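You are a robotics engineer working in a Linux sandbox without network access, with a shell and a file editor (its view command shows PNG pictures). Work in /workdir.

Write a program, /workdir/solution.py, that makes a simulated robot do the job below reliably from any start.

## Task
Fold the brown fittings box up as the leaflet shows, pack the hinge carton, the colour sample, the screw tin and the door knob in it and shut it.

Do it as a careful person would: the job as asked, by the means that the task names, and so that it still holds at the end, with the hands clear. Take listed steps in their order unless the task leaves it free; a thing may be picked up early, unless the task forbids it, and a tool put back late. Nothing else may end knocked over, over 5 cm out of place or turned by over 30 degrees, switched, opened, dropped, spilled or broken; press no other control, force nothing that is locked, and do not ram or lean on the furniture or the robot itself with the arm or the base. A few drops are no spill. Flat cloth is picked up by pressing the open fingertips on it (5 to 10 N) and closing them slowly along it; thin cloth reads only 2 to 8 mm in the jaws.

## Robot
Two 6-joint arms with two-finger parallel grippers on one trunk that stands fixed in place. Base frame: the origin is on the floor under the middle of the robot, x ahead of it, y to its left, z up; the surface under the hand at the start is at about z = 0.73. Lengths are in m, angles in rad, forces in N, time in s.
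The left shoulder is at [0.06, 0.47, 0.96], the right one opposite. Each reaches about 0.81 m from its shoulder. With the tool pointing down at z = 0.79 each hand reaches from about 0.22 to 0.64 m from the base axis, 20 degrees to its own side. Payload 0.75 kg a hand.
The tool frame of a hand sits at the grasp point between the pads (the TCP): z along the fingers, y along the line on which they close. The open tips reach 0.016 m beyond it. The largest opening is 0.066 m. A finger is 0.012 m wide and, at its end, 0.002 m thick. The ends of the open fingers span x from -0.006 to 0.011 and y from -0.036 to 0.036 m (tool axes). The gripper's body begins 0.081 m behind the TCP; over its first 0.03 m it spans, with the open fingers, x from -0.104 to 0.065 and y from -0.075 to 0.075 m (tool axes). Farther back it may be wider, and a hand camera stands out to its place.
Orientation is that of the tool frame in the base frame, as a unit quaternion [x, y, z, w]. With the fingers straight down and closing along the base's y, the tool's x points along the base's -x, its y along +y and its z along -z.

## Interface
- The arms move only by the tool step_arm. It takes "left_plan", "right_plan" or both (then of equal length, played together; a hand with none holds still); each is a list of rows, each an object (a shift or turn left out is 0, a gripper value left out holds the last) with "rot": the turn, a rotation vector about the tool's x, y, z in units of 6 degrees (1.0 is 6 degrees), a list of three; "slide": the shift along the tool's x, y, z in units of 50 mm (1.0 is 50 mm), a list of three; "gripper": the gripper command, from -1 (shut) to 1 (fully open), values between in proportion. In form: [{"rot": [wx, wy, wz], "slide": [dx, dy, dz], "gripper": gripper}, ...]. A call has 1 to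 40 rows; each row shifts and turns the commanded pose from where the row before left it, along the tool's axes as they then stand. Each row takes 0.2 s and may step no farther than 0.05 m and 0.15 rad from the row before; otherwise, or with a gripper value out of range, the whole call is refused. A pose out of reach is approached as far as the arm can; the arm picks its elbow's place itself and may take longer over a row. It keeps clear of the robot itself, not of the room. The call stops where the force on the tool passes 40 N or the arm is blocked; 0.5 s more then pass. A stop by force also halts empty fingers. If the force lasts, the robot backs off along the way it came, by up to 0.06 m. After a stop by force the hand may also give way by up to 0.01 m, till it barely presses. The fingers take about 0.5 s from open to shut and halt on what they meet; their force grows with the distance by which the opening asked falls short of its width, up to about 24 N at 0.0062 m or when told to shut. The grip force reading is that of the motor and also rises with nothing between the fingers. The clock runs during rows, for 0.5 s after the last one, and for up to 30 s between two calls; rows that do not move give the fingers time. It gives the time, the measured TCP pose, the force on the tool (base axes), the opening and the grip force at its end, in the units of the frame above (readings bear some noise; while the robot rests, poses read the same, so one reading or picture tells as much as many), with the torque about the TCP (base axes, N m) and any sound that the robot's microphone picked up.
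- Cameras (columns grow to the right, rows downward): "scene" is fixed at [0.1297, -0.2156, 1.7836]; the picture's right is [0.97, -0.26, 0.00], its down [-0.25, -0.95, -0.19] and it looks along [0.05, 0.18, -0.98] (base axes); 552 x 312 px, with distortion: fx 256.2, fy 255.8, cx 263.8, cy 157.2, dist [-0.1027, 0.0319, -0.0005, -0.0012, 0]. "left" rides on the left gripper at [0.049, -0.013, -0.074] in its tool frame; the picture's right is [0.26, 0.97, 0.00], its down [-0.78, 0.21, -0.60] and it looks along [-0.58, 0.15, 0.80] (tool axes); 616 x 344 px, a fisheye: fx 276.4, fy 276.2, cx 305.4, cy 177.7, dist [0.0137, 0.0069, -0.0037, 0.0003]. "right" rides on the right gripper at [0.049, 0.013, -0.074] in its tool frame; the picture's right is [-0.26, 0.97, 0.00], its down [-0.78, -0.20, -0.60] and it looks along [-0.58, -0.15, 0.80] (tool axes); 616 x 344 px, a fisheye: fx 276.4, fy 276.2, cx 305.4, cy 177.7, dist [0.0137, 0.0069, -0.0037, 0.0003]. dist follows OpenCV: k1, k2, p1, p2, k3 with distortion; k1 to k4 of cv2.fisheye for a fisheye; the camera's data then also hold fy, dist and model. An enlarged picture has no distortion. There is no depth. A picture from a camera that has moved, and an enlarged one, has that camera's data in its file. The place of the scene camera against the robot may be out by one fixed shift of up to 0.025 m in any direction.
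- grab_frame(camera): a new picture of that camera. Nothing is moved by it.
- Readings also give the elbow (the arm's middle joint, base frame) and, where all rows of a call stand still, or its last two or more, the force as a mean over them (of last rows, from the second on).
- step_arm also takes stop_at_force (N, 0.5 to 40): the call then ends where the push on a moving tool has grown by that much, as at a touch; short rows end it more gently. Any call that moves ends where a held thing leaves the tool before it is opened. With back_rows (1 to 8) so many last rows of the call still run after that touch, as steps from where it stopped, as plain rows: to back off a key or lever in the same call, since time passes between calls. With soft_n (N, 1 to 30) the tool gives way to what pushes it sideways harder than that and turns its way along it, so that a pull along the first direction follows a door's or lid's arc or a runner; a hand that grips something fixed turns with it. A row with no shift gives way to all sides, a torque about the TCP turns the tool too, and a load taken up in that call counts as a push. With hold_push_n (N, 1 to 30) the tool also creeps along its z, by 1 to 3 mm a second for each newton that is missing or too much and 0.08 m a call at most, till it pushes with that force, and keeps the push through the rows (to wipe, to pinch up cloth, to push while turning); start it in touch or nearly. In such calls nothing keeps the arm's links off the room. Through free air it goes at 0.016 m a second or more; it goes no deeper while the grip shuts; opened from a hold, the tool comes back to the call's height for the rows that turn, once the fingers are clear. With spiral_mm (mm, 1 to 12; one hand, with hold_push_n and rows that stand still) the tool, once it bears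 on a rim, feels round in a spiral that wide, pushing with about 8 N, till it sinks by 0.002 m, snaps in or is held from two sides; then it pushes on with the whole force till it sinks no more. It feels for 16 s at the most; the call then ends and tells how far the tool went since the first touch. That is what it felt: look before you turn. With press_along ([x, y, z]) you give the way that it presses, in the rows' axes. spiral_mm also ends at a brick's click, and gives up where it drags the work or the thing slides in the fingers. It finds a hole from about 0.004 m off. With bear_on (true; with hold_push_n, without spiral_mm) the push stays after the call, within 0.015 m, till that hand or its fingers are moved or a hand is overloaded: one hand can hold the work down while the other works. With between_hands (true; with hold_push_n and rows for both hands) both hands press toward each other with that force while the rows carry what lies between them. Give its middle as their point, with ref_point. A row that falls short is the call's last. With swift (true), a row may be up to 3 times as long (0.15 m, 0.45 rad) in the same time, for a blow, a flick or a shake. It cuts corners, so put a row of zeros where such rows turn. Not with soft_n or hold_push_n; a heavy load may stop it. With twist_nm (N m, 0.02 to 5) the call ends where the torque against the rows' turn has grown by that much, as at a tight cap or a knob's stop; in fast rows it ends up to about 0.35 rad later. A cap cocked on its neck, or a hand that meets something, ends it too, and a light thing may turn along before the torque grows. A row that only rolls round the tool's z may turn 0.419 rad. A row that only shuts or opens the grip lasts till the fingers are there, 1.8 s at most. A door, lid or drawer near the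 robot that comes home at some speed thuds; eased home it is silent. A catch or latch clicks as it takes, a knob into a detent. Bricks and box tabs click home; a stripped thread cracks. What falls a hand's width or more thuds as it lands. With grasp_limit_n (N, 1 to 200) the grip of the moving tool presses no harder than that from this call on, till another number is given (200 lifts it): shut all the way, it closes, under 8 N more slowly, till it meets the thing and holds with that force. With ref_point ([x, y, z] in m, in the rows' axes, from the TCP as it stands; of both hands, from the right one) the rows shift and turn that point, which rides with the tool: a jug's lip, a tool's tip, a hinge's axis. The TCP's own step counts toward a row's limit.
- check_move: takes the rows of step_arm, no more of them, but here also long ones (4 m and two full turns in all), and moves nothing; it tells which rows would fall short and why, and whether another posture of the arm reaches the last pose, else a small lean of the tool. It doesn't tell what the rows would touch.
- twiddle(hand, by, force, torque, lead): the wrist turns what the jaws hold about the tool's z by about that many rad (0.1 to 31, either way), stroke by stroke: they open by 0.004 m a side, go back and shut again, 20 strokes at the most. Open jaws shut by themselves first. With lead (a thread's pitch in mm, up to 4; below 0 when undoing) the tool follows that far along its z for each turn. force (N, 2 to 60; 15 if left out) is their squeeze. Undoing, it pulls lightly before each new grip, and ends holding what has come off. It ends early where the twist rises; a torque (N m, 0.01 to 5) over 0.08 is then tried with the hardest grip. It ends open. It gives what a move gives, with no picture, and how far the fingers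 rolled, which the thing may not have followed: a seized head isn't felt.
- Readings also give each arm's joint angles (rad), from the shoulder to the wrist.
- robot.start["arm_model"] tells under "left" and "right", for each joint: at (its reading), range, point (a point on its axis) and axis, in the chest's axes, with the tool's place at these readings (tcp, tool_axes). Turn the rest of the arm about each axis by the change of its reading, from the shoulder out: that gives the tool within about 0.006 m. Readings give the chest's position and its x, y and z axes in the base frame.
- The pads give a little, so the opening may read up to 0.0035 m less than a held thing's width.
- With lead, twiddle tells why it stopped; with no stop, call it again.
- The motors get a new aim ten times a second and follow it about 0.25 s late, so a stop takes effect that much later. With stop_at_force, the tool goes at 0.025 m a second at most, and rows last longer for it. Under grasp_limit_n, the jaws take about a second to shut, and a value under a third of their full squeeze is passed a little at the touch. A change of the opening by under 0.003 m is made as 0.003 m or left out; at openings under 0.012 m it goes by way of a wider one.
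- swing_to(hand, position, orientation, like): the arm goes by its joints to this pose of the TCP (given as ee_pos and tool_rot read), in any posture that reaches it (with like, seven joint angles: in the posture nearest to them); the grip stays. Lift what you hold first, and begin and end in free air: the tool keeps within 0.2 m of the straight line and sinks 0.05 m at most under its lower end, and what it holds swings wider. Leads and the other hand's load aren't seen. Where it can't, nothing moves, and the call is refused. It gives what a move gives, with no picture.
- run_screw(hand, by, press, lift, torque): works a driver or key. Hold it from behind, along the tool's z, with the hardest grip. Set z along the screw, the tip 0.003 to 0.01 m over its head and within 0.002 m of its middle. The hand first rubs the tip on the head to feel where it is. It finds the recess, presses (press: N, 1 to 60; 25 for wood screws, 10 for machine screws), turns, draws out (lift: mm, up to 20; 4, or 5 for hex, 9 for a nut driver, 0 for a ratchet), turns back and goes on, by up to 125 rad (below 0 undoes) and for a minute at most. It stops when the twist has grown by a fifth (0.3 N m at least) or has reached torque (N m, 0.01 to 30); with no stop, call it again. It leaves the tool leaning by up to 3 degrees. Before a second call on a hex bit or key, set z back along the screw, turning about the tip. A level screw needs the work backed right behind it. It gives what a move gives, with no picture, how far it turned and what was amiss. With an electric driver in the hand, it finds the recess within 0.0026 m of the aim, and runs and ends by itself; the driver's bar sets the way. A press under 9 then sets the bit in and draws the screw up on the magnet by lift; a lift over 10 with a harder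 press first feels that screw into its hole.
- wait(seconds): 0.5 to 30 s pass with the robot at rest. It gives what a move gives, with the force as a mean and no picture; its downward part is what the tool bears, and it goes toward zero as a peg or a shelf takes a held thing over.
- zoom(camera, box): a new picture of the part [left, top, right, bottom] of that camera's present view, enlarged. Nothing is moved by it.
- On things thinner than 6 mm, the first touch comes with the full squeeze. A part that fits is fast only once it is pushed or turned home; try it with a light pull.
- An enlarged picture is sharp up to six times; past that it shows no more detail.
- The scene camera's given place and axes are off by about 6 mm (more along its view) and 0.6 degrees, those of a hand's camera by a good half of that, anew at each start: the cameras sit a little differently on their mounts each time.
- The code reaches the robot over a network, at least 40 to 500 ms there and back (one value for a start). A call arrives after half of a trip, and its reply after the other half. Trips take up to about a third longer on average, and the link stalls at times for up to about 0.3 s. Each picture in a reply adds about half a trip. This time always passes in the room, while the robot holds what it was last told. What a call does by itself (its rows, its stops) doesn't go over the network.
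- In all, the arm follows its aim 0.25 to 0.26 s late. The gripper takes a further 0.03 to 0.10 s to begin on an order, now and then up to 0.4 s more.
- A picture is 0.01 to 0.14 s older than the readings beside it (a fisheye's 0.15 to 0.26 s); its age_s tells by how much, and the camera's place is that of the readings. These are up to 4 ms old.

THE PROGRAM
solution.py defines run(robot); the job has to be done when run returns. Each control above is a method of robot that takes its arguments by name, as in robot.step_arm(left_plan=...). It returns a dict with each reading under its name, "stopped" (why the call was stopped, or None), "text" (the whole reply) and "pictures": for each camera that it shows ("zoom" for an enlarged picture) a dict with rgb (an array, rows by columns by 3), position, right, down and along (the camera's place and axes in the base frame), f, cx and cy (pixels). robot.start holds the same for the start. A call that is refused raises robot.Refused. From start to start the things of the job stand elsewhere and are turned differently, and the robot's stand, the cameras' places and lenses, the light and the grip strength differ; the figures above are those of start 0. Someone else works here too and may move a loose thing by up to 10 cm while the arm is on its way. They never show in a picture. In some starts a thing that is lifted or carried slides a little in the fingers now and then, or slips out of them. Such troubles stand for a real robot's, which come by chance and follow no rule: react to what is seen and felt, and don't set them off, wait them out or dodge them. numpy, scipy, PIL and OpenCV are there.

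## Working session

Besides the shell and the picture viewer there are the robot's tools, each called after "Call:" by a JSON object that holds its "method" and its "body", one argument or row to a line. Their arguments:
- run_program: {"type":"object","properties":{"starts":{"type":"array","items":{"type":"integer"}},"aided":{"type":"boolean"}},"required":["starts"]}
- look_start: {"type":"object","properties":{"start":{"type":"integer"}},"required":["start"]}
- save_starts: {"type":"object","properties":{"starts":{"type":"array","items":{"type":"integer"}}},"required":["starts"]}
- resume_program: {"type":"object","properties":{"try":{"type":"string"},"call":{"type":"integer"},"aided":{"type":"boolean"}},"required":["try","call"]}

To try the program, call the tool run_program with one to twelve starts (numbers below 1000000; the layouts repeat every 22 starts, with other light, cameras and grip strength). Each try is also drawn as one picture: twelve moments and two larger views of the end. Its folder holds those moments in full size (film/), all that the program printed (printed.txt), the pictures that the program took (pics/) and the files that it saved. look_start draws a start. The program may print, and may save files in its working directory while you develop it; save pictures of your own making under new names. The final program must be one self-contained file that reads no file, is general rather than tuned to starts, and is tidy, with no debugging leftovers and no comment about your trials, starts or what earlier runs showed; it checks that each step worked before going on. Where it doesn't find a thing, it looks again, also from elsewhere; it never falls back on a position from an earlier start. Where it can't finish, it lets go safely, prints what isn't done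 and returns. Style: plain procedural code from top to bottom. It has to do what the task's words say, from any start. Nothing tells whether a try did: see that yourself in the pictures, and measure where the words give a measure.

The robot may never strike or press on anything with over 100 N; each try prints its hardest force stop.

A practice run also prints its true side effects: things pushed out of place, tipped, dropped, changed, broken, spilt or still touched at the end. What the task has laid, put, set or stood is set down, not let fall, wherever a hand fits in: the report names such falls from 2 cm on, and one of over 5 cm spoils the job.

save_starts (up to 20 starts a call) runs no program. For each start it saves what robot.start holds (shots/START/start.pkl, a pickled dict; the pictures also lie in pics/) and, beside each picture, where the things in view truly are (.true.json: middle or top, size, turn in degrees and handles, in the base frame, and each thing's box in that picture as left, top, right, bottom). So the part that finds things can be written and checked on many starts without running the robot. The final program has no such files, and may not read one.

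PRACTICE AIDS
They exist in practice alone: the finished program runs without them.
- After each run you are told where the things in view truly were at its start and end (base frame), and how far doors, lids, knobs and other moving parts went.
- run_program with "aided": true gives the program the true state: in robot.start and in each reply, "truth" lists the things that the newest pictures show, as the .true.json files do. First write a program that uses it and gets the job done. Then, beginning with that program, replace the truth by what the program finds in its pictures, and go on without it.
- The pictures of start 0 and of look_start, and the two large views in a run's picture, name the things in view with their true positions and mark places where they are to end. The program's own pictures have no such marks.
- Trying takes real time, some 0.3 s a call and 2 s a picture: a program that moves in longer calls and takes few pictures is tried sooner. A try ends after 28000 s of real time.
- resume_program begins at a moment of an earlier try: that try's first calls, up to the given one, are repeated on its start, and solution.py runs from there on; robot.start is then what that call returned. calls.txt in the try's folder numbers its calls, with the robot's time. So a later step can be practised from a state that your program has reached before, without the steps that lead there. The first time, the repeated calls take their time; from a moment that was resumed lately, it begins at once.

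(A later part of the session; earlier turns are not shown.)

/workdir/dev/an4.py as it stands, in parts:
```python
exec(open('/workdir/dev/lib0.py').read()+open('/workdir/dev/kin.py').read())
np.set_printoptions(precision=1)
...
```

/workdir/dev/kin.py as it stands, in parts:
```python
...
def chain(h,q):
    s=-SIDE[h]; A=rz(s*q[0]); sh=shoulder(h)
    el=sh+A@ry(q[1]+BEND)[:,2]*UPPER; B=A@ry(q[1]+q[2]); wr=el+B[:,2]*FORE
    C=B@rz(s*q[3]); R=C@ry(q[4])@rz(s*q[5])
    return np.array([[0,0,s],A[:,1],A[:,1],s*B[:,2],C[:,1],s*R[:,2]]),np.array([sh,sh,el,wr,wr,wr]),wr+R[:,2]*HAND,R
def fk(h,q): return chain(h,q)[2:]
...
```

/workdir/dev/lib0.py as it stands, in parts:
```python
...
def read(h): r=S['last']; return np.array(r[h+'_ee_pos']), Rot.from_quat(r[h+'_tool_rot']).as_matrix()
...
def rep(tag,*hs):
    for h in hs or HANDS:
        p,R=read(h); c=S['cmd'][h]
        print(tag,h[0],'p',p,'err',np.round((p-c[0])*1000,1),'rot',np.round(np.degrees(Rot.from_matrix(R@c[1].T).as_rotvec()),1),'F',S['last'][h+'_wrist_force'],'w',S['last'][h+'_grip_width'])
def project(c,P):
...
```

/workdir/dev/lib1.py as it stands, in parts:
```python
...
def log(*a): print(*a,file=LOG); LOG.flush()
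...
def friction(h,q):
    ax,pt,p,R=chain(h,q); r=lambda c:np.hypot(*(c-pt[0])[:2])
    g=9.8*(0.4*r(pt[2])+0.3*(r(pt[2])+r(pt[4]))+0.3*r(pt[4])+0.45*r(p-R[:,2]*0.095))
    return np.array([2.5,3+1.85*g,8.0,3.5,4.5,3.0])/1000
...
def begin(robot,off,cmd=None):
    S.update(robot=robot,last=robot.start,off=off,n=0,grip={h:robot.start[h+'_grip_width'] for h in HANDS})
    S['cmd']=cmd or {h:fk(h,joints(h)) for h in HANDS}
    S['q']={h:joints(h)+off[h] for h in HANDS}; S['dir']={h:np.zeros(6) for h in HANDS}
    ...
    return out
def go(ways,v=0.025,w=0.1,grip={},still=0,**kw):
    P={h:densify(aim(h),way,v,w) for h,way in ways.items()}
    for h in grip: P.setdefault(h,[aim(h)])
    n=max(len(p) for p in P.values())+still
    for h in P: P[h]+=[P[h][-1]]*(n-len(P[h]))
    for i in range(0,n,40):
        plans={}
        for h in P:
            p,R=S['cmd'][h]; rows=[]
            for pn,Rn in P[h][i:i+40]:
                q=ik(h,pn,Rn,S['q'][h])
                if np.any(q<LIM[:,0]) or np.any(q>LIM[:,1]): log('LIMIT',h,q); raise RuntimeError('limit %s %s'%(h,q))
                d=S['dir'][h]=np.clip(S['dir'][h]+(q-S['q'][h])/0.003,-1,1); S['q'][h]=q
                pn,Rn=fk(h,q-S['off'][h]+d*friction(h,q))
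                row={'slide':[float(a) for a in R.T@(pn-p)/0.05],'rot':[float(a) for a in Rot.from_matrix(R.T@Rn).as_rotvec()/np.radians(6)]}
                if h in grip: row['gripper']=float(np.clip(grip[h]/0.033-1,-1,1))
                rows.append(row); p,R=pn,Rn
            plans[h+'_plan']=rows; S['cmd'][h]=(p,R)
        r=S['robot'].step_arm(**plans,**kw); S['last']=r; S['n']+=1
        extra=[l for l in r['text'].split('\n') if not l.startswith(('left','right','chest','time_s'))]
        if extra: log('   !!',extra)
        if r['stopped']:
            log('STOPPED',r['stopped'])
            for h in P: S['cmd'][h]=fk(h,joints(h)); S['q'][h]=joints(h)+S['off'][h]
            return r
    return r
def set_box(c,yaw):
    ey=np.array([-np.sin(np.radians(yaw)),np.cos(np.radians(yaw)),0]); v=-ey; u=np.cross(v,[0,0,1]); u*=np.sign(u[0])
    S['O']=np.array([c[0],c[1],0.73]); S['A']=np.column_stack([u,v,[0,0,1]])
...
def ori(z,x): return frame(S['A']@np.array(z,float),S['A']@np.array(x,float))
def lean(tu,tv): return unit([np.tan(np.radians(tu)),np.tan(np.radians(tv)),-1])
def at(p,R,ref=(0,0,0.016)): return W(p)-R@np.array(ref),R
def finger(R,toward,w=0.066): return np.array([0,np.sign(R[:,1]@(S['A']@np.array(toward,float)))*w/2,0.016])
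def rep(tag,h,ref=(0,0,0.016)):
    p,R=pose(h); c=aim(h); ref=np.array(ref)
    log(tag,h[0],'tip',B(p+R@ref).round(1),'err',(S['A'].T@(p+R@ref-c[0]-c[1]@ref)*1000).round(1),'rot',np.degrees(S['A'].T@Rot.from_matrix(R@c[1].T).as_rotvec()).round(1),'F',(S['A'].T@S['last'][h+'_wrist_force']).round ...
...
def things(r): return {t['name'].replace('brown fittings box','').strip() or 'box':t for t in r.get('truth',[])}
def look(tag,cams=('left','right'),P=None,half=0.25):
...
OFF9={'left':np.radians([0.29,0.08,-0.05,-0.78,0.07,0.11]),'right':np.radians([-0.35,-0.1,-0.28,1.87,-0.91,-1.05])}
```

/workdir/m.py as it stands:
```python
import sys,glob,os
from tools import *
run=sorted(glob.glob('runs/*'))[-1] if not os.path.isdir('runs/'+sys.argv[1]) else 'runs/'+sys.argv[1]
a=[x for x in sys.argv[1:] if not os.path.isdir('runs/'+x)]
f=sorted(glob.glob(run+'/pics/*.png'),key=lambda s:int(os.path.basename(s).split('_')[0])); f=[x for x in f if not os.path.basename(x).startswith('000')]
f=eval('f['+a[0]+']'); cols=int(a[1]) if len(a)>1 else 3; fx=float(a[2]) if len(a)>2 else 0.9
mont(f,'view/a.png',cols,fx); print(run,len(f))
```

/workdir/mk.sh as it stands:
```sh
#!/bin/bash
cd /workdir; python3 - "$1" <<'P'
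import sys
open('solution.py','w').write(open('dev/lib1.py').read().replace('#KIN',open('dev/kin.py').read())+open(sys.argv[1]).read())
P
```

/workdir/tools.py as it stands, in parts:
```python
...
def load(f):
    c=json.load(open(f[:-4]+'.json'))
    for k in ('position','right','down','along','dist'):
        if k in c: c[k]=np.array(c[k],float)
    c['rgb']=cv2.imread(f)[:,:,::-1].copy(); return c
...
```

```bash
cd /workdir; d=$(ls -d runs/* | tail -1); cut -c1-260 $d/log.txt | head -34; python3 - $d <<'E'
import sys
exec(open('/workdir/dev/lib0.py').read()+open('/workdir/dev/kin.py').read())
D=pickle.load(open(sys.argv[1]+'/stiff.pkl','rb')); E=[];T=[];T2=[]
for h,qc,q,r in D:
    ax,pt,p,R=chain(h,q); F=np.array(r[h+'_mean force']); E.append(q-qc); T.append(np.cross(ax,p-pt)@r[h+'_wrist_force']+ax@r[h+'_torque']); T2.append(np.cross(ax,p-pt)@F+ax@r[h+'_torque'])
E=np.array(E);T=np.array(T2); G=np.repeat(np.eye(3),13,0)[:len(E)]
for j in range(6):
    A=np.c_[T[:,j],G]; x=np.linalg.lstsq(A,E[:,j],rcond=None)[0]; print(j,'kp',1/x[0],x[1:],'res',(E[:,j]-A@x).std(),E[:,j].std(),T[:,j].std())
E
```

```text
left hand would fall short: row 1 (row 1: the arm can't take that pose from this posture; short by 0.009 m and 0.052 rad; no clear posture reaches the last pose from here; it does with the tool turned by [-0.017, 0.244, -0.07] rad about the base axes)
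x+y 0.746 0.25 left hand would fall short: row 1 (row 1: the arm would meet the robot's body; short by 0.004 m and 0.017 rad;
x+y 0.78 0.198 left hand would fall short: row 1 (row 1: the arm would meet the robot's body; short by 0.005 m and 0.035 rad;
x+y 0.81 0.189 left hand would fall short: row 1 (row 1: the arm would meet the robot's body; short by 0.004 m and 0.017 rad;
x+y 0.84 0.175 left hand would fall short: row 1 (row 1: the arm would meet the robot's body; short by 0.005 m and 0.035 rad;
x-x 0.746 0.236 left hand would fall short: row 1 (row 1: the arm would meet the robot's body; short by 0.006 m and 0.0 rad; n
x-x 0.78 0.201 left hand would fall short: row 1 (row 1: the arm would meet the robot's body; short by 0.004 m and 0.0 rad; n
x-x 0.81 0.189 left hand would fall short: row 1 (row 1: the arm would meet the robot's body; short by 0.004 m and 0.0 rad; n
x-x 0.84 0.182 left hand would fall short: row 1 (row 1: the arm would meet the robot's body; short by 0.005 m and 0.0 rad; n
lean45 0.746 0.311 left hand would fall short: row 1 (row 1: the arm would meet the robot's body; short by 0.004 m and 0.017 rad;
lean45 0.78 0.297 left hand would fall short: row 1 (row 1: the arm would meet the robot's body; short by 0.004 m and 0.035 rad;
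lean45 0.81 0.297 left hand would fall short: row 1 (row 1: the arm would meet the robot's body; short by 0.004 m and 0.035 rad;
lean45 0.84 0.163 left hand would fall short: row 1 (row 1: the arm would meet the robot's body; short by 0.004 m and 0.017 rad;
above l tip [-61.7 239.9  15.2] err [-1.7 -0.1  0.2] rot [-0.4  0.1 -0.2] F [ 0.4 -0.7  2.2] w 0.0
above l tip [-63.6 241.6   5.6] err [-3.6  1.6 -2.4] rot [-0.   0.4  0.1] F [-1.2  1.9  2.1] w 0.0
z 5 l tip [-63.4 242.3   2.7] err [-3.4  2.3 -2.3] rot [0.2 0.5 0.3] F [-3.6  2.1  2.1] w 0.0
z 3 l tip [-63.3 242.5   1. ] err [-3.3  2.5 -2. ] rot [0.2 0.5 0.2] F [-2.   2.2  2.1] w 0.0
z 1 l tip [-63.5 242.6   0.1] err [-3.5  2.6 -0.9] rot [0.3 0.6 0.2] F [-6.3  3.9  8.2] w 0.0
z -1 l tip [-63.5 242.6   0.1] err [-3.5  2.6  1.1] rot [0.3 0.6 0.2] F [-10.5   5.7  15.4] w 0.0
z -3 l tip [-63.4 242.6  -0.3] err [-3.4  2.6  2.7] rot [0.3 0.7 0.2] F [-11.5   6.3  19.7] w 0.0
(4, 0, -3) l tip [-63.2 242.4  -0.1] err [-7.2  2.4  2.9] rot [ 0.7  1.1 -0.4] F [-16.9   9.2  24.6] w 0.0
(0, 0, -3) l tip [-62.9 242.7   0.1] err [-2.9  2.7  3.1] rot [ 0.5  0.6 -0.4] F [-4.1  2.   8.6] w 0.0
(-4, 0, -3) l tip [-63.7 242.8  -0. ] err [0.3 2.8 3. ] rot [ 0.4  0.4 -0.4] F [-1.8  2.5  9.3] w 0.0
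(0, 0, -3) l tip [-60.2 240.4   0. ] err [-0.2  0.4  3. ] rot [ 0.1  0.2 -0.4] F [-8.6  4.5 12.6] w 0.0
(0, 4, -3) l tip [-60.8 240.5  -0.3] err [-0.8 -3.5  2.7] rot [ 0.   0.2 -0.7] F [ 0.3 -3.6  6.9] w 0.0
(0, 0, -3) l tip [-60.3 240.2  -0.3] err [-0.3  0.2  2.7] rot [ 0.1  0.3 -0.6] F [-7.7  5.9 14.8] w 0.0
(0, -4, -3) l tip [-60.3 240.2  -0.2] err [-0.3  4.2  2.8] rot [ 0.4  0.7 -0.2] F [-9.1  8.5 18.7] w 0.0
(0, 0, -3) l tip [-60.4 240.4  -0.2] err [-0.4  0.4  2.8] rot [ 0.2  0.4 -0.3] F [-0.8 -0.5  8.8] w 0.0
(0, 0, -1) l tip [-60.4 240.3  -0.3] err [-0.4  0.3  0.7] rot [ 0.1  0.3 -0.3] F [ 3.1 -3.6 -2.1] w 0.0
(0, 0, 1) l tip [-60.4 240.4   0.4] err [-0.4  0.4 -0.6] rot [ 0.2  0.3 -0.3] F [ 2.4 -1.7 -4.3] w 0.0
(0, 0, 3) l tip [-60.2 240.4   3. ] err [-0.2  0.4 -0. ] rot [ 0.2  0.3 -0.3] F [ 2.4 -2.3 -5.3] w 0.0
(0, 0, 5) l tip [-60.9 241.    4.5] err [-0.9  1.  -0.5] rot [ 0.3  0.4 -0.3] F [ 3.2 -2.5 -5.6] w 0.0
(0, 0, 8) l tip [-61.1 241.4   7.1] err [-1.1  1.4 -0.9] rot [ 0.4  0.4 -0.2] F [ 3.6 -2.  -5.1] w 0.0
above r tip [   7.3 -370.9   11.2] err [-2.7 -0.9 -3.8] rot [ 0.   0.3 -0. ] F [1.  0.8 1.5] w 0.0
0 kp 81.86228292228338 [-0.0014  0.0025  0.0027] res 0.003067537483042432 0.005253839905007921 0.3800971381816817
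1 kp 167.707605099871 [0.0096 0.0147 0.0133] res 0.008627871661926127 0.01609264558096732 2.287923873953305
2 kp 218.1706622406671 [-0.0061 -0.0023 -0.0036] res 0.00321118735766819 0.009670949070791255 1.9644480210021273
3 kp 372.9844388885824 [0.0029 0.0054 0.01  ] res 0.0026535614677031037 0.003964873240879373 0.16127011128162358
4 kp 263.7022843064305 [0.0083 0.0082 0.0117] res 0.0071614169329013554 0.009819293086035052 1.760574148414511
5 kp 27.180132762742055 [-0.0084  0.002  -0.0067] res 0.004557062563784977 0.00712136693260773 0.043211103861680526
```

```bash
cd /workdir; python3 - <<'E'
s=open('dev/lib1.py').read()
s=s.replace("def go(ways,v=0.025,w=0.1,grip={},still=0,**kw):","KP=np.array([60,230,220,15,45,10.])\ndef go(ways,v=0.025,w=0.1,grip={},still=0,press={},**kw):\n    S.setdefault('press',{}).update(press)")
s=s.replace("    for h in grip: P.setdefault","    for h in list(grip)+list(press): P.setdefault")
s=s.replace("                pn,Rn=fk(h,q-S['off'][h]+d*friction(h,q))","""                ax,pt,pp,RR=chain(h,q); Fp=S['A']@np.array(S['press'].get(h,(0,0,0)),float)
                if abs(q[4])<0.15 and not S.get('warned'): log('   near singular',h,q); S['warned']=1
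                pn,Rn=fk(h,q-S['off'][h]+d*friction(h,q)+np.cross(ax,pp+RR[:,2]*0.016-pt)@Fp/KP)""")
s=s.replace("if not l.startswith(('left','right','chest','time_s'))","if not l.startswith(('left','right','chest','time_s','stops so far'))")
open('dev/lib1.py','w').write(s)
E
cat > dev/e3.py <<'E'
def run(robot):
    begin(robot,OFF9); b=things(robot.start)['box']; set_box(b['centre'],b['yaw'])
    F,H='left','right'
    RH=ori(lean(10,30),(0,-1,0)); RF=ori(lean(12,-5),(0,1,0)); f=finger(RF,(-1,0,0))
    go({H:[at((-20,-70,100),RH),at((-20,-70,15),RH)],F:[at((-152,50,100),RF,f),at((-152,50,15),RF,f)]},grip={H:0})
    rep('above',H); rep('above',F,f)
    go({H:[at((-20,-70,4),RH)]},v=0.004); rep('hold',H)
    go({},press={H:(0,0,-15)},still=2); rep('hold',H)
    for z in (5,1):
        go({F:[at((-152,50,z),RF,f)]},v=0.004); rep('down %d'%z,F,f)
    look('down',('left',))
    for u in (-145,-140,-136):
        go({F:[at((u,50,0),RF,f)]},v=0.003); rep('in %d'%u,F,f)
    look('in',('left',))
    for a in (6,12,20,30,40,50):
        u,z=-91.5-45*np.cos(np.radians(a)),51*np.sin(np.radians(a))
        go({F:[at((u,50,z),RF,f)]},v=0.003); rep('up %d'%a,F,f); look('up',('left',))
    go({F:[at((u-30,50,z),RF,f)]},v=0.005); rep('back',F,f); look('back',('left',))
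    S['last']=robot.wait(seconds=10); look('end',('left','right','zoom'))
E
./mk.sh dev/e3.py
```

```text
(no output)
```

Call:
{"method": "run_program", "body": {
  "starts": [9],
  "aided": true
}}

```text
start 9: the program ran to its end; ended at 37 s after 29 calls; force stops 0; side effects: kit box is still touched; picture: runs/010_start9/film.png
truly, at the start (base frame, m): brown fittings box middle [0.454, 0.073, 0.731], turned -175.0 degrees; hinge carton middle [0.514, -0.366, 0.741], turned 147.0 degrees; brown fittings box inside top [0.455, 0.072, 0.733], turned -175.0 degrees; colour sample middle [0.332, -0.374, 0.739], turned 44.0 degrees; screw tin middle [0.626, 0.203, 0.74], turned -38.0 degrees; door knob middle [0.569, 0.41, 0.741], turned 113.0 degrees; brown fittings box right front ear middle [0.328, 0.175, 0.731], turned to -0.0 degrees (shut 90.0, open 0.0); brown fittings box front wall middle [0.444, 0.185, 0.731], turned to -0.0 degrees (shut 90.0, open 0.0); brown fittings box wall top middle [0.442, 0.214, 0.731], turned to -0.0 degrees (shut 90.0, open 0.0); brown fittings box inner wall middle [0.439, 0.242, 0.731], turned to -0.0 degrees (shut 90.0, open 0.0); brown fittings box right lid wing middle [0.368, -0.158, 0.731], turned to 0.0 degrees (shut 90.0, open 0.0); brown fittings box right side middle [0.338, 0.063, 0.731], turned to 0.0 degrees (shut 90.0, open 0.0); brown fittings box lid middle [0.474, -0.145, 0.731], turned to 0.0 degrees (shut 90.0, open 0.0); brown fittings box right back ear middle [0.348, -0.048, 0.731], turned to 0.0 degrees (shut 90.0, open 0.0); brown fittings box lid flap middle [0.483, -0.247, 0.731], turned to 0.0 degrees (shut 90.0, open 0.0); brown fittings box back wall middle [0.464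, -0.038, 0.731], turned to -0.0 degrees (shut 90.0, open 0.0)
truly, at the end (base frame, m): brown fittings box middle [0.458, 0.076, 0.731], turned -175.0 degrees; hinge carton middle [0.514, -0.366, 0.741], turned 147.0 degrees; brown fittings box inside top [0.458, 0.075, 0.733], turned -175.0 degrees; colour sample middle [0.332, -0.374, 0.739], turned 44.0 degrees; screw tin middle [0.626, 0.203, 0.74], turned -38.0 degrees; door knob middle [0.569, 0.41, 0.741], turned 113.0 degrees; brown fittings box back wall middle [0.467, -0.035, 0.732], turned to 0.0 degrees (shut 90.0, open 0.0); brown fittings box right side middle [0.341, 0.066, 0.732], turned to 1.0 degrees (shut 90.0, open 0.0); brown fittings box right front ear middle [0.331, 0.178, 0.732], turned to -0.0 degrees (shut 90.0, open 0.0); brown fittings box right back ear middle [0.351, -0.045, 0.732], turned to 0.0 degrees (shut 90.0, open 0.0); brown fittings box lid middle [0.477, -0.142, 0.732], turned to -0.0 degrees (shut 90.0, open 0.0); brown fittings box left back ear middle [0.584, -0.025, 0.732], turned to 0.0 degrees (shut 90.0, open 0.0); brown fittings box front wall middle [0.448, 0.188, 0.732], turned to -0.0 degrees (shut 90.0, open 0.0); brown fittings box right lid wing middle [0.37, -0.155, 0.732], turned to 0.0 degrees (shut 90.0, open 0.0); brown fittings box wall top middle [0.445, 0.217, 0.732], turned to -0.0 degrees (shut 90.0, open 0.0); brown fittings box left side middle [0.574, 0.087, 0.732], turned to 0.0 degrees (shut 90.0, open 0.0)
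truly, parts that move: brown fittings box right front ear turns from 90 (shut) to 0 (open) degrees: -0 at the start, -0 to -0 on the way, -0 at the end; brown fittings box front wall turns from 90 (shut) to 0 (open) degrees: -0 at the start, -0 to -0 on the way, -0 at the end; brown fittings box wall top turns from 90 (shut) to 0 (open) degrees: -0 at the start, -0 to -0 on the way, -0 at the end; brown fittings box inner wall turns from 90 (shut) to 0 (open) degrees: -0 at the start, -0 to -0 on the way, -0 at the end; brown fittings box right lid wing turns from 90 (shut) to 0 (open) degrees: 0 at the start, 0 to 0 on the way, 0 at the end; brown fittings box right side turns from 90 (shut) to 0 (open) degrees: 0 at the start, 0 to 1 on the way, 1 at the end; brown fittings box lid turns from 90 (shut) to 0 (open) degrees: 0 at the start, 0 to 0 on the way, -0 at the end; brown fittings box right back ear turns from 90 (shut) to 0 (open) degrees: 0 at the start, 0 to 0 on the way, 0 at the end
```

```bash
cd /workdir; cat $(ls -d runs/* | tail -1)/log.txt; python3 m.py 1: 4 0.7
```

```text
above r tip [-20.7 -70.5  11.1] err [-0.7 -0.5 -3.9] rot [-0.3 -0.  -0.1] F [-1.2 -1.5  2.3] w 0.0
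above l tip [-151.1   52.6   12.7] err [ 0.9  2.6 -2.3] rot [ 0.5 -0.  -0.2] F [ 0.6 -0.7  2.2] w 0.0659
hold r tip [-19.  -68.9   7.1] err [1.  1.1 3.1] rot [ 0.2 -0.2  0.1] F [-4.3 -6.  10. ] w 0.0
hold r tip [-18.5 -68.4   7.6] err [1.5 1.6 3.6] rot [-0.5 -1.2  1.2] F [-5.1 -4.3 29.1] w 0.0
down 5 l tip [-150.4   52.4    3.1] err [ 1.6  2.4 -1.9] rot [ 0.4 -0.2 -0.2] F [ 0.3 -1.2  1.7] w 0.0659
down 1 l tip [-151.7   53.1    1.5] err [0.3 3.1 0.5] rot [ 0.5 -0.1 -0.3] F [-2.2  4.2 11.2] w 0.0659
#6 down box [0.456, 0.076, 0.731] -175.0 0 {}
in -145 l tip [-151.5   53.     1.1] err [-6.5  3.   1.1] rot [ 1.3  0.1 -1.5] F [-10.6  13.1  15.8] w 0.0659
in -140 l tip [-151.8   53.     0.8] err [-11.8   3.    0.8] rot [ 1.5  0.2 -2.4] F [-13.4  14.5  21. ] w 0.0659
in -136 l tip [-151.1   52.8    0.8] err [-15.1   2.8   0.8] rot [ 1.7  0.4 -2.7] F [-15.7  16.6  21.3] w 0.0659
#10 in box [0.456, 0.076, 0.731] -175.0 0 {}
up 6 l tip [-139.5   51.3    2.9] err [-3.2  1.3 -2.4] rot [0.8 0.3 0. ] F [-2.9  1.3 -3.1] w 0.0659
#12 up box [0.457, 0.076, 0.731] -175.0 0 {'rs': 1.0}
up 12 l tip [-132.8   53.3    8.5] err [ 2.7  3.3 -2.2] rot [ 0.6  0.2 -0.1] F [-0.4 -0.1 -4.2] w 0.0659
#14 up box [0.457, 0.076, 0.731] -175.0 0 {'rs': 1.0}
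up 20 l tip [-132.4   52.9   14.9] err [ 1.4  2.9 -2.5] rot [ 0.6  0.1 -0.1] F [-0.5  0.2 -4.3] w 0.0659
#16 up box [0.457, 0.076, 0.731] -175.0 0 {'rs': 1.0}
up 30 l tip [-129.5   52.    24.4] err [ 1.   2.  -1.1] rot [ 0.5  0.1 -0.2] F [-0.4  1.4 -4.6] w 0.0659
#18 up box [0.457, 0.076, 0.731] -175.0 0 {'rs': 1.0}
up 40 l tip [-125.1   52.1   30.4] err [ 0.9  2.1 -2.4] rot [ 0.6  0.1 -0.2] F [-0.3  0.3 -3.7] w 0.0659
#20 up box [0.457, 0.076, 0.731] -175.0 0 {'rs': 1.0}
up 50 l tip [-120.1   52.2   37.2] err [ 0.3  2.2 -1.8] rot [ 0.6  0.1 -0.2] F [ 0.  -0.6 -3.4] w 0.0659
#22 up box [0.457, 0.076, 0.731] -175.0 0 {'rs': 1.0}
back l tip [-149.1   52.2   35.9] err [ 1.3  2.2 -3.2] rot [ 0.7 -0.3 -0. ] F [ 3.9 -6.3 -2.2] w 0.0659
#24 back box [0.457, 0.076, 0.731] -175.0 0 {'rs': 1.0}
#28 end box [0.458, 0.076, 0.731] -175.0 0 {'rs': 1.0}
runs/010_start9 12
```

View /workdir/view/a.png

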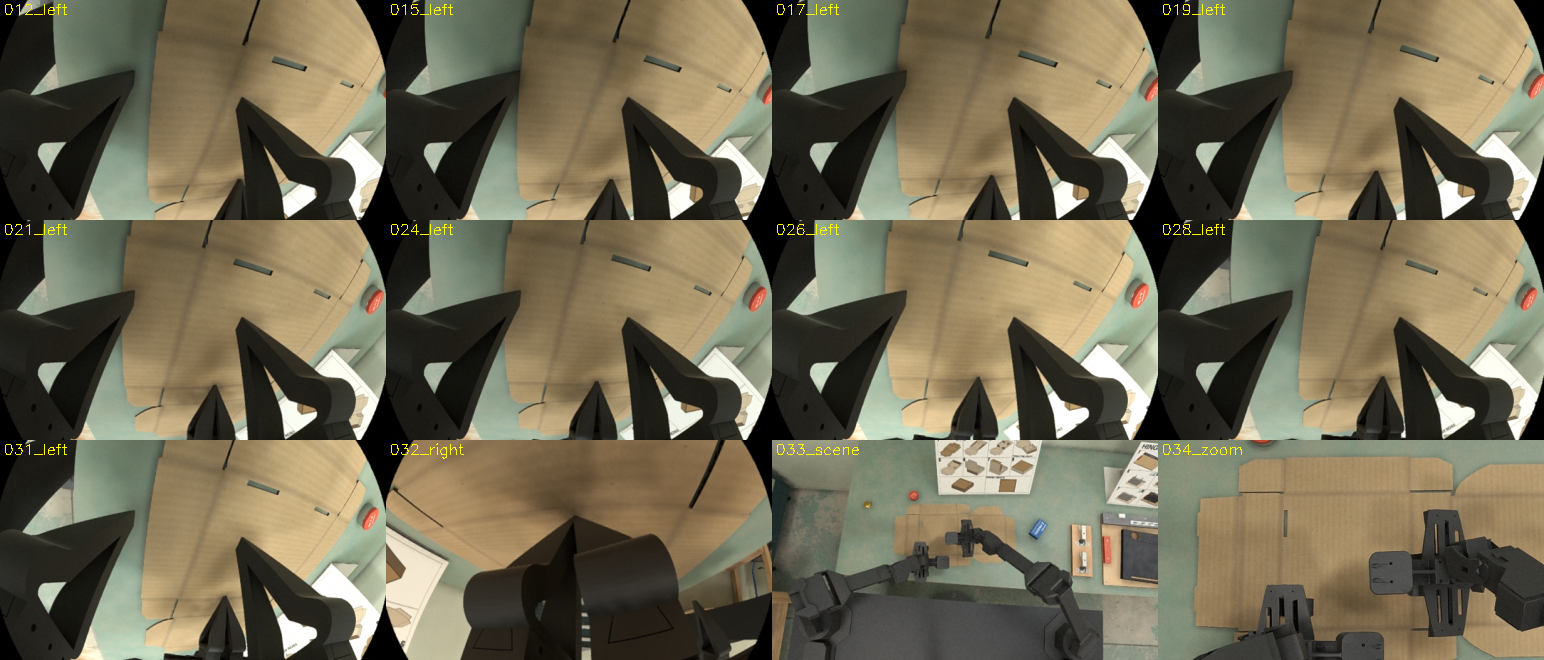

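```bash
cd /workdir; sed -i 's/KP=np.array(\[60,230,220,15,45,10.\])/KP=np.array([85,230,220,40,120,20.])/' dev/lib1.py
cat > dev/e3.py <<'E'
def run(robot):
    begin(robot,OFF9); b=things(robot.start)['box']; set_box(b['centre'],b['yaw'])
    F,H='left','right'
    RH=ori(lean(10,30),(0,-1,0)); RF=ori(lean(12,-5),(0,1,0)); f=finger(RF,(-1,0,0))
    go({H:[at((-20,-70,100),RH),at((-20,-70,18),RH)],F:[at((-147,50,100),RF,f),at((-147,50,15),RF,f)]},grip={H:0})
    go({H:[at((-20,-70,9),RH)]},v=0.004); rep('hold',H)
    go({},press={H:(0,0,-12)},still=2); rep('hold',H)
    b=look('held',('left',))['box']; set_box(b['centre'],b['yaw'])
    go({F:[at((-147,50,2.5),RF,f)]},v=0.003); rep('down',F,f)
    go({},press={F:(5,0,-3)},still=2); rep('side',F,f)
    for z in (3,3.5,4,4.5,5,6):
        go({F:[at((-143,50,z),RF,f)]},v=0.002); rep('in %.1f'%z,F,f)
    look('in',('left',))
    for a in (12,20,30,40,50):
        u,z=-91.5-49*np.cos(np.radians(a)),51*np.sin(np.radians(a))
        go({F:[at((u,50,z),RF,f)]},v=0.002); rep('up %d'%a,F,f); look('up',('left',))
    go({F:[at((u-30,50,z),RF,f)]},press={F:(0,0,0)},v=0.005); rep('back',F,f); look('back',('left',))
    S['last']=robot.wait(seconds=10); look('end',('left','right'))
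E
./mk.sh dev/e3.py
```

```text
(no output)
```

Call:
{"method": "run_program", "body": {
  "starts": [9],
  "aided": true
}}

```text
start 9: the program ran to its end; ended at 40 s after 28 calls; force stops 0; side effects: kit box is still touched; picture: runs/011_start9/film.png
truly, at the start (base frame, m): brown fittings box middle [0.454, 0.073, 0.731], turned -175.0 degrees; hinge carton middle [0.514, -0.366, 0.741], turned 147.0 degrees; brown fittings box inside top [0.455, 0.072, 0.733], turned -175.0 degrees; colour sample middle [0.332, -0.374, 0.739], turned 44.0 degrees; screw tin middle [0.626, 0.203, 0.74], turned -38.0 degrees; door knob middle [0.569, 0.41, 0.741], turned 113.0 degrees; brown fittings box right front ear middle [0.328, 0.175, 0.731], turned to -0.0 degrees (shut 90.0, open 0.0); brown fittings box front wall middle [0.444, 0.185, 0.731], turned to -0.0 degrees (shut 90.0, open 0.0); brown fittings box wall top middle [0.442, 0.214, 0.731], turned to -0.0 degrees (shut 90.0, open 0.0); brown fittings box inner wall middle [0.439, 0.242, 0.731], turned to -0.0 degrees (shut 90.0, open 0.0); brown fittings box right lid wing middle [0.368, -0.158, 0.731], turned to 0.0 degrees (shut 90.0, open 0.0); brown fittings box right side middle [0.338, 0.063, 0.731], turned to 0.0 degrees (shut 90.0, open 0.0); brown fittings box lid middle [0.474, -0.145, 0.731], turned to 0.0 degrees (shut 90.0, open 0.0); brown fittings box right back ear middle [0.348, -0.048, 0.731], turned to 0.0 degrees (shut 90.0, open 0.0); brown fittings box lid flap middle [0.483, -0.247, 0.731], turned to 0.0 degrees (shut 90.0, open 0.0); brown fittings box back wall middle [0.464, -0.038, 0.731], turned to -0.0 degrees (shut 90.0, open 0.0)
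truly, at the end (base frame, m): brown fittings box middle [0.46, 0.076, 0.731], turned -176.0 degrees; hinge carton middle [0.514, -0.366, 0.741], turned 147.0 degrees; brown fittings box inside top [0.46, 0.074, 0.733], turned -176.0 degrees; colour sample middle [0.332, -0.374, 0.739], turned 44.0 degrees; screw tin middle [0.626, 0.203, 0.74], turned -38.0 degrees; door knob middle [0.569, 0.41, 0.741], turned 113.0 degrees; brown fittings box back wall middle [0.467, -0.036, 0.732], turned to 0.1 degrees (shut 90.0, open 0.0); brown fittings box right side middle [0.343, 0.068, 0.732], turned to 0.4 degrees (shut 90.0, open 0.0); brown fittings box right front ear middle [0.336, 0.18, 0.732], turned to 0.2 degrees (shut 90.0, open 0.0); brown fittings box right back ear middle [0.351, -0.044, 0.732], turned to 1.1 degrees (shut 90.0, open 0.0); brown fittings box lid middle [0.475, -0.143, 0.732], turned to -0.1 degrees (shut 90.0, open 0.0); brown fittings box left back ear middle [0.584, -0.028, 0.732], turned to 1.1 degrees (shut 90.0, open 0.0); brown fittings box front wall middle [0.452, 0.188, 0.732], turned to 0.1 degrees (shut 90.0, open 0.0); brown fittings box right lid wing middle [0.368, -0.153, 0.732], turned to 0.0 degrees (shut 90.0, open 0.0); brown fittings box left side middle [0.577, 0.084, 0.732], turned to 0.0 degrees (shut 90.0, open 0.0); brown fittings box wall top middle [0.45, 0.217, 0.732], turned to 0.0 degrees (shut 90.0, open 0.0)
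truly, parts that move: brown fittings box right front ear turns from 90 (shut) to 0 (open) degrees: -0 at the start, -0 to 0.2 on the way, 0.2 at the end; brown fittings box front wall turns from 90 (shut) to 0 (open) degrees: -0 at the start, -0 to 0.1 on the way, 0.1 at the end; brown fittings box wall top turns from 90 (shut) to 0 (open) degrees: -0 at the start, -0 to -0 on the way, 0 at the end; brown fittings box inner wall turns from 90 (shut) to 0 (open) degrees: -0 at the start, -0 to -0 on the way, -0 at the end; brown fittings box right lid wing turns from 90 (shut) to 0 (open) degrees: 0 at the start, 0 to 0 on the way, 0 at the end; brown fittings box right side turns from 90 (shut) to 0 (open) degrees: 0 at the start, 0 to 5.6 on the way, 0.4 at the end; brown fittings box lid turns from 90 (shut) to 0 (open) degrees: 0 at the start, -0.1 to 0 on the way, -0.1 at the end; brown fittings box right back ear turns from 90 (shut) to 0 (open) degrees: 0 at the start, 0 to 1.5 on the way, 1.1 at the end
```

```bash
cd /workdir; cat $(ls -d runs/* | tail -1)/log.txt; python3 m.py 1:9 4 0.6
```

```text
hold r tip [-21.  -69.8   6.9] err [-1.   0.2 -2.1] rot [-0.3  0.1  0.1] F [-5.  -6.4  7.5] w 0.0
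hold r tip [-19.9 -69.9   7.4] err [ 0.1  0.1 -1.6] rot [-0.1 -0.1  0.3] F [-3.  -4.2 22.7] w 0.0
#4 held box [0.455, 0.075, 0.731] -175.0 0 {}
down l tip [-145.7   52.     1.2] err [ 1.3  2.  -1.3] rot [ 0.3 -0.1 -0.1] F [-0.1 -1.   7.6] w 0.0659
side l tip [-145.4   52.     1.2] err [ 1.6  2.  -1.3] rot [ 0.4 -0.3 -0.2] F [-4.2 -0.2 11.5] w 0.0659
in 3.0 l tip [-143.1   51.2    1.4] err [-0.1  1.2 -1.6] rot [ 0.6 -0.1 -0.5] F [-7.7  5.7  7.2] w 0.0659
in 3.5 l tip [-141.7   51.9    1.2] err [ 1.3  1.9 -2.3] rot [ 0.7 -0.1 -0.3] F [-6.5  4.7  3.6] w 0.0659
in 4.0 l tip [-141.    52.6    1.1] err [ 2.   2.6 -2.9] rot [ 0.8 -0.1 -0. ] F [-5.2  2.4 -0.7] w 0.0659
in 4.5 l tip [-139.7   53.2    1.5] err [ 3.3  3.2 -3. ] rot [0.8 0.  0.3] F [-4.5 -0.1 -2.9] w 0.0659
in 5.0 l tip [-139.8   53.2    1.5] err [ 3.2  3.2 -3.5] rot [ 0.8 -0.  -0.2] F [-1.6 -3.2 -4. ] w 0.0659
in 6.0 l tip [-139.3   53.5    1.9] err [ 3.7  3.5 -4.1] rot [ 0.8 -0.  -0.2] F [-1.5 -2.1 -4.3] w 0.0659
#13 in box [0.458, 0.075, 0.731] -176.0 0 {'rs': 1.0}
up 12 l tip [-137.8   54.     5.7] err [ 1.6  4.  -4.9] rot [1.1 0.2 0. ] F [-3.7 -0.5 -5.5] w 0.0659
#15 up box [0.459, 0.076, 0.732] -176.0 0 {'rs': 3.7}
up 20 l tip [-137.6   54.6   11.5] err [-0.   4.6 -6. ] rot [1.2 0.1 0.1] F [-2.4 -1.5 -6.4] w 0.0659
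#17 up box [0.459, 0.075, 0.734] -176.0 2 {'bw': 1.9, 'lbe': 1.8, 'rbe': 1.5, 'rs': 5.6}
up 30 l tip [-123.7   58.8   21.5] err [10.2  8.8 -4. ] rot [ 0.9 -0.3  1.1] F [-0.1  1.  -3.8] w 0.0659
#19 up box [0.46, 0.076, 0.731] -176.0 0 {'lbe': 1.1, 'rbe': 1.2}
up 40 l tip [-119.9   58.3   28.4] err [ 9.2  8.3 -4.4] rot [ 0.8 -0.4  0.9] F [-1.1 -0.1 -4.1] w 0.0659
#21 up box [0.46, 0.076, 0.731] -176.0 0 {'lbe': 1.1, 'rbe': 1.2}
up 50 l tip [-112.5   57.7   35.3] err [10.5  7.7 -3.8] rot [ 0.8 -0.4  0.9] F [-0.5  0.7 -4. ] w 0.0659
#23 up box [0.46, 0.076, 0.731] -176.0 0 {'lbe': 1.1, 'rbe': 1.1}
back l tip [-152.1   50.4   37.3] err [ 0.9  0.4 -1.8] rot [ 0.4  0.1 -0.1] F [ 3.4 -6.2 -3.3] w 0.0659
#25 back box [0.46, 0.076, 0.731] -176.0 0 {'lbe': 1.1, 'rbe': 1.1}
#27 end box [0.46, 0.076, 0.731] -176.0 0 {'lbe': 1.1, 'rbe': 1.1}
runs/011_start9 8
```

View /workdir/view/a.png

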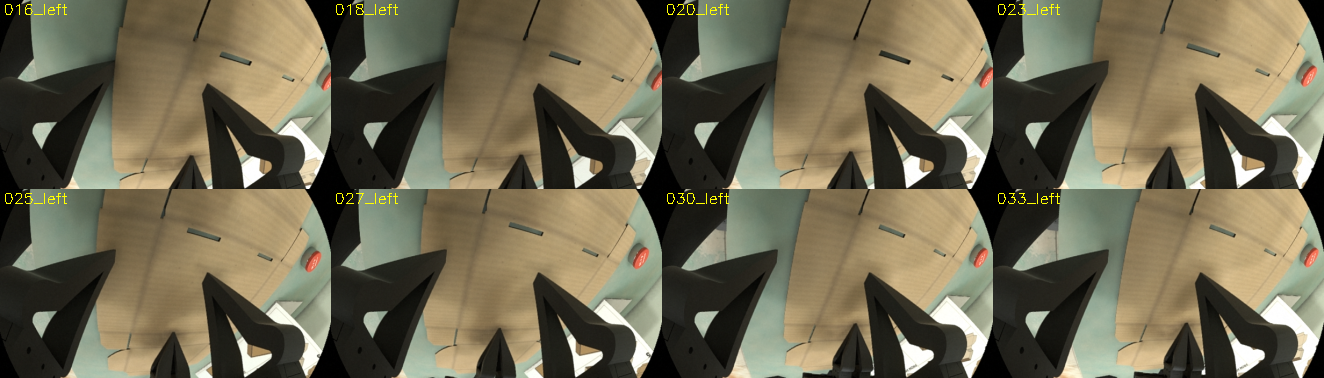

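```bash
cd /workdir; cat > dev/e3.py <<'E'
def run(robot):
    begin(robot,OFF9); b=things(robot.start)['box']; set_box(b['centre'],b['yaw'])
    F,H='left','right'
    RH=ori(lean(10,40),(0,-1,0)); RF=ori(lean(10,-8),(0,1,0)); f=finger(RF,(-1,0,0))
    go({H:[at((-50,-20,100),RH),at((-50,-20,18),RH)],F:[at((-147,50,100),RF,f),at((-147,50,15),RF,f)]},grip={H:0})
    go({H:[at((-50,-20,9),RH)]},v=0.004); rep('hold',H)
    go({},press={H:(0,0,-15)},still=2); rep('hold',H)
    b=look('held',('left',))['box']; set_box(b['centre'],b['yaw'])
    go({F:[at((-147,50,2.5),RF,f)]},v=0.003); rep('down',F,f)
    go({F:[at((-143,50,3.5),RF,f)]},v=0.002,press={F:(8,0,-3)},still=3); rep('side',F,f)
    arc=lambda a,r=50:(-91.5-r*np.cos(np.radians(a)),50,3.5+r*np.sin(np.radians(a)))
    go({F:[at(arc(a),RF,f) for a in range(4,41,4)]},v=0.004); rep('up',F,f); look('up',('left',))
    go({F:[at(np.add(arc(40),(-30,0,5)),RF,f)]},press={F:(0,0,0)},v=0.005); rep('back',F,f); look('back',('left',))
    S['last']=robot.wait(seconds=10); look('end',('left','right'))
E
./mk.sh dev/e3.py
```

```text
(no output)
```

Call:
{"method": "run_program", "body": {
  "starts": [9],
  "aided": true
}}

```text
start 9: the program ran to its end; ended at 28 s after 13 calls; force stops 0; side effects: kit box is still touched; picture: runs/012_start9/film.png
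truly, at the start (base frame, m): brown fittings box middle [0.454, 0.073, 0.731], turned -175.0 degrees; hinge carton middle [0.514, -0.366, 0.741], turned 147.0 degrees; brown fittings box inside top [0.455, 0.072, 0.733], turned -175.0 degrees; colour sample middle [0.332, -0.374, 0.739], turned 44.0 degrees; screw tin middle [0.626, 0.203, 0.74], turned -38.0 degrees; door knob middle [0.569, 0.41, 0.741], turned 113.0 degrees; brown fittings box right front ear middle [0.328, 0.175, 0.731], turned to -0.0 degrees (shut 90.0, open 0.0); brown fittings box front wall middle [0.444, 0.185, 0.731], turned to -0.0 degrees (shut 90.0, open 0.0); brown fittings box wall top middle [0.442, 0.214, 0.731], turned to -0.0 degrees (shut 90.0, open 0.0); brown fittings box inner wall middle [0.439, 0.242, 0.731], turned to -0.0 degrees (shut 90.0, open 0.0); brown fittings box right lid wing middle [0.368, -0.158, 0.731], turned to 0.0 degrees (shut 90.0, open 0.0); brown fittings box right side middle [0.338, 0.063, 0.731], turned to 0.0 degrees (shut 90.0, open 0.0); brown fittings box lid middle [0.474, -0.145, 0.731], turned to 0.0 degrees (shut 90.0, open 0.0); brown fittings box right back ear middle [0.348, -0.048, 0.731], turned to 0.0 degrees (shut 90.0, open 0.0); brown fittings box lid flap middle [0.483, -0.247, 0.731], turned to 0.0 degrees (shut 90.0, open 0.0); brown fittings box back wall middle [0.464, -0.038, 0.731], turned to -0.0 degrees (shut 90.0, open 0.0)
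truly, at the end (base frame, m): brown fittings box middle [0.459, 0.074, 0.731], turned -176.0 degrees; hinge carton middle [0.514, -0.366, 0.741], turned 147.0 degrees; brown fittings box inside top [0.459, 0.072, 0.733], turned -176.0 degrees; colour sample middle [0.332, -0.374, 0.739], turned 44.0 degrees; screw tin middle [0.626, 0.203, 0.74], turned -38.0 degrees; door knob middle [0.569, 0.41, 0.741], turned 113.0 degrees; brown fittings box right side middle [0.342, 0.067, 0.731], turned to 0.0 degrees (shut 90.0, open 0.0); brown fittings box right front ear middle [0.335, 0.179, 0.732], turned to 0.0 degrees (shut 90.0, open 0.0); brown fittings box back wall middle [0.466, -0.038, 0.731], turned to 0.0 degrees (shut 90.0, open 0.0); brown fittings box right back ear middle [0.349, -0.045, 0.732], turned to 0.0 degrees (shut 90.0, open 0.0); brown fittings box front wall middle [0.452, 0.186, 0.732], turned to 0.0 degrees (shut 90.0, open 0.0); brown fittings box wall top middle [0.45, 0.215, 0.732], turned to -0.0 degrees (shut 90.0, open 0.0); brown fittings box left side middle [0.576, 0.082, 0.732], turned to 0.0 degrees (shut 90.0, open 0.0); brown fittings box inner wall middle [0.448, 0.243, 0.732], turned to -0.0 degrees (shut 90.0, open 0.0); brown fittings box left back ear middle [0.583, -0.03, 0.732], turned to 0.0 degrees (shut 90.0, open 0.0); brown fittings box lid middle [0.473, -0.145, 0.732], turned to -0.0 degrees (shut 90.0, open 0.0)
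truly, parts that move: brown fittings box right front ear turns from 90 (shut) to 0 (open) degrees: -0 at the start, -0 to -0 on the way, 0 at the end; brown fittings box front wall turns from 90 (shut) to 0 (open) degrees: -0 at the start, -0 to -0 on the way, 0 at the end; brown fittings box wall top turns from 90 (shut) to 0 (open) degrees: -0 at the start, -0 to -0 on the way, -0 at the end; brown fittings box inner wall turns from 90 (shut) to 0 (open) degrees: -0 at the start, -0 to -0 on the way, -0 at the end; brown fittings box right lid wing turns from 90 (shut) to 0 (open) degrees: 0 at the start, 0 to 0 on the way, 0 at the end; brown fittings box right side turns from 90 (shut) to 0 (open) degrees: 0 at the start, 0 to 0 on the way, 0 at the end; brown fittings box lid turns from 90 (shut) to 0 (open) degrees: 0 at the start, 0 to 0 on the way, -0 at the end; brown fittings box right back ear turns from 90 (shut) to 0 (open) degrees: 0 at the start, 0 to 0 on the way, 0 at the end
```

```bash
cd /workdir; cat $(ls -d runs/* | tail -1)/log.txt; python3 m.py 1:9 4 0.6
```

```text
hold r tip [-48.6 -20.3   8. ] err [ 1.4 -0.3 -1. ] rot [-0.4 -0.2 -0. ] F [-4.1 -4.1  6. ] w 0.0
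hold r tip [-47.6 -20.8   8.2] err [ 2.4 -0.8 -0.8] rot [-0.3 -0.3  0. ] F [-3.5 -6.8 26.9] w 0.0
#4 held box [0.456, 0.075, 0.731] -175.0 0 {}
down l tip [-146.2   52.8    1.6] err [ 0.8  2.8 -0.9] rot [ 0.3 -0.2 -0.1] F [-0.9  1.1  9.3] w 0.0659
side l tip [-142.3   52.8    1.8] err [ 0.7  2.8 -1.7] rot [ 0.7 -0.1 -0.6] F [-11.6   6.7   7.6] w 0.0659
up l tip [-127.    61.1   25.3] err [  2.8  11.1 -10.3] rot [ 2.3 -0.4 -3.1] F [ -5.3   1.4 -10. ] w 0.0659
#8 up box [0.459, 0.074, 0.731] -176.0 0 {}
back l tip [-157.6   51.9   37.6] err [ 2.2  1.9 -3.1] rot [ 0.4 -0.4  0.2] F [ 3.4 -5.1 -2.3] w 0.0659
#10 back box [0.459, 0.074, 0.731] -176.0 0 {}
#12 end box [0.459, 0.074, 0.731] -176.0 0 {}
runs/012_start9 4
```

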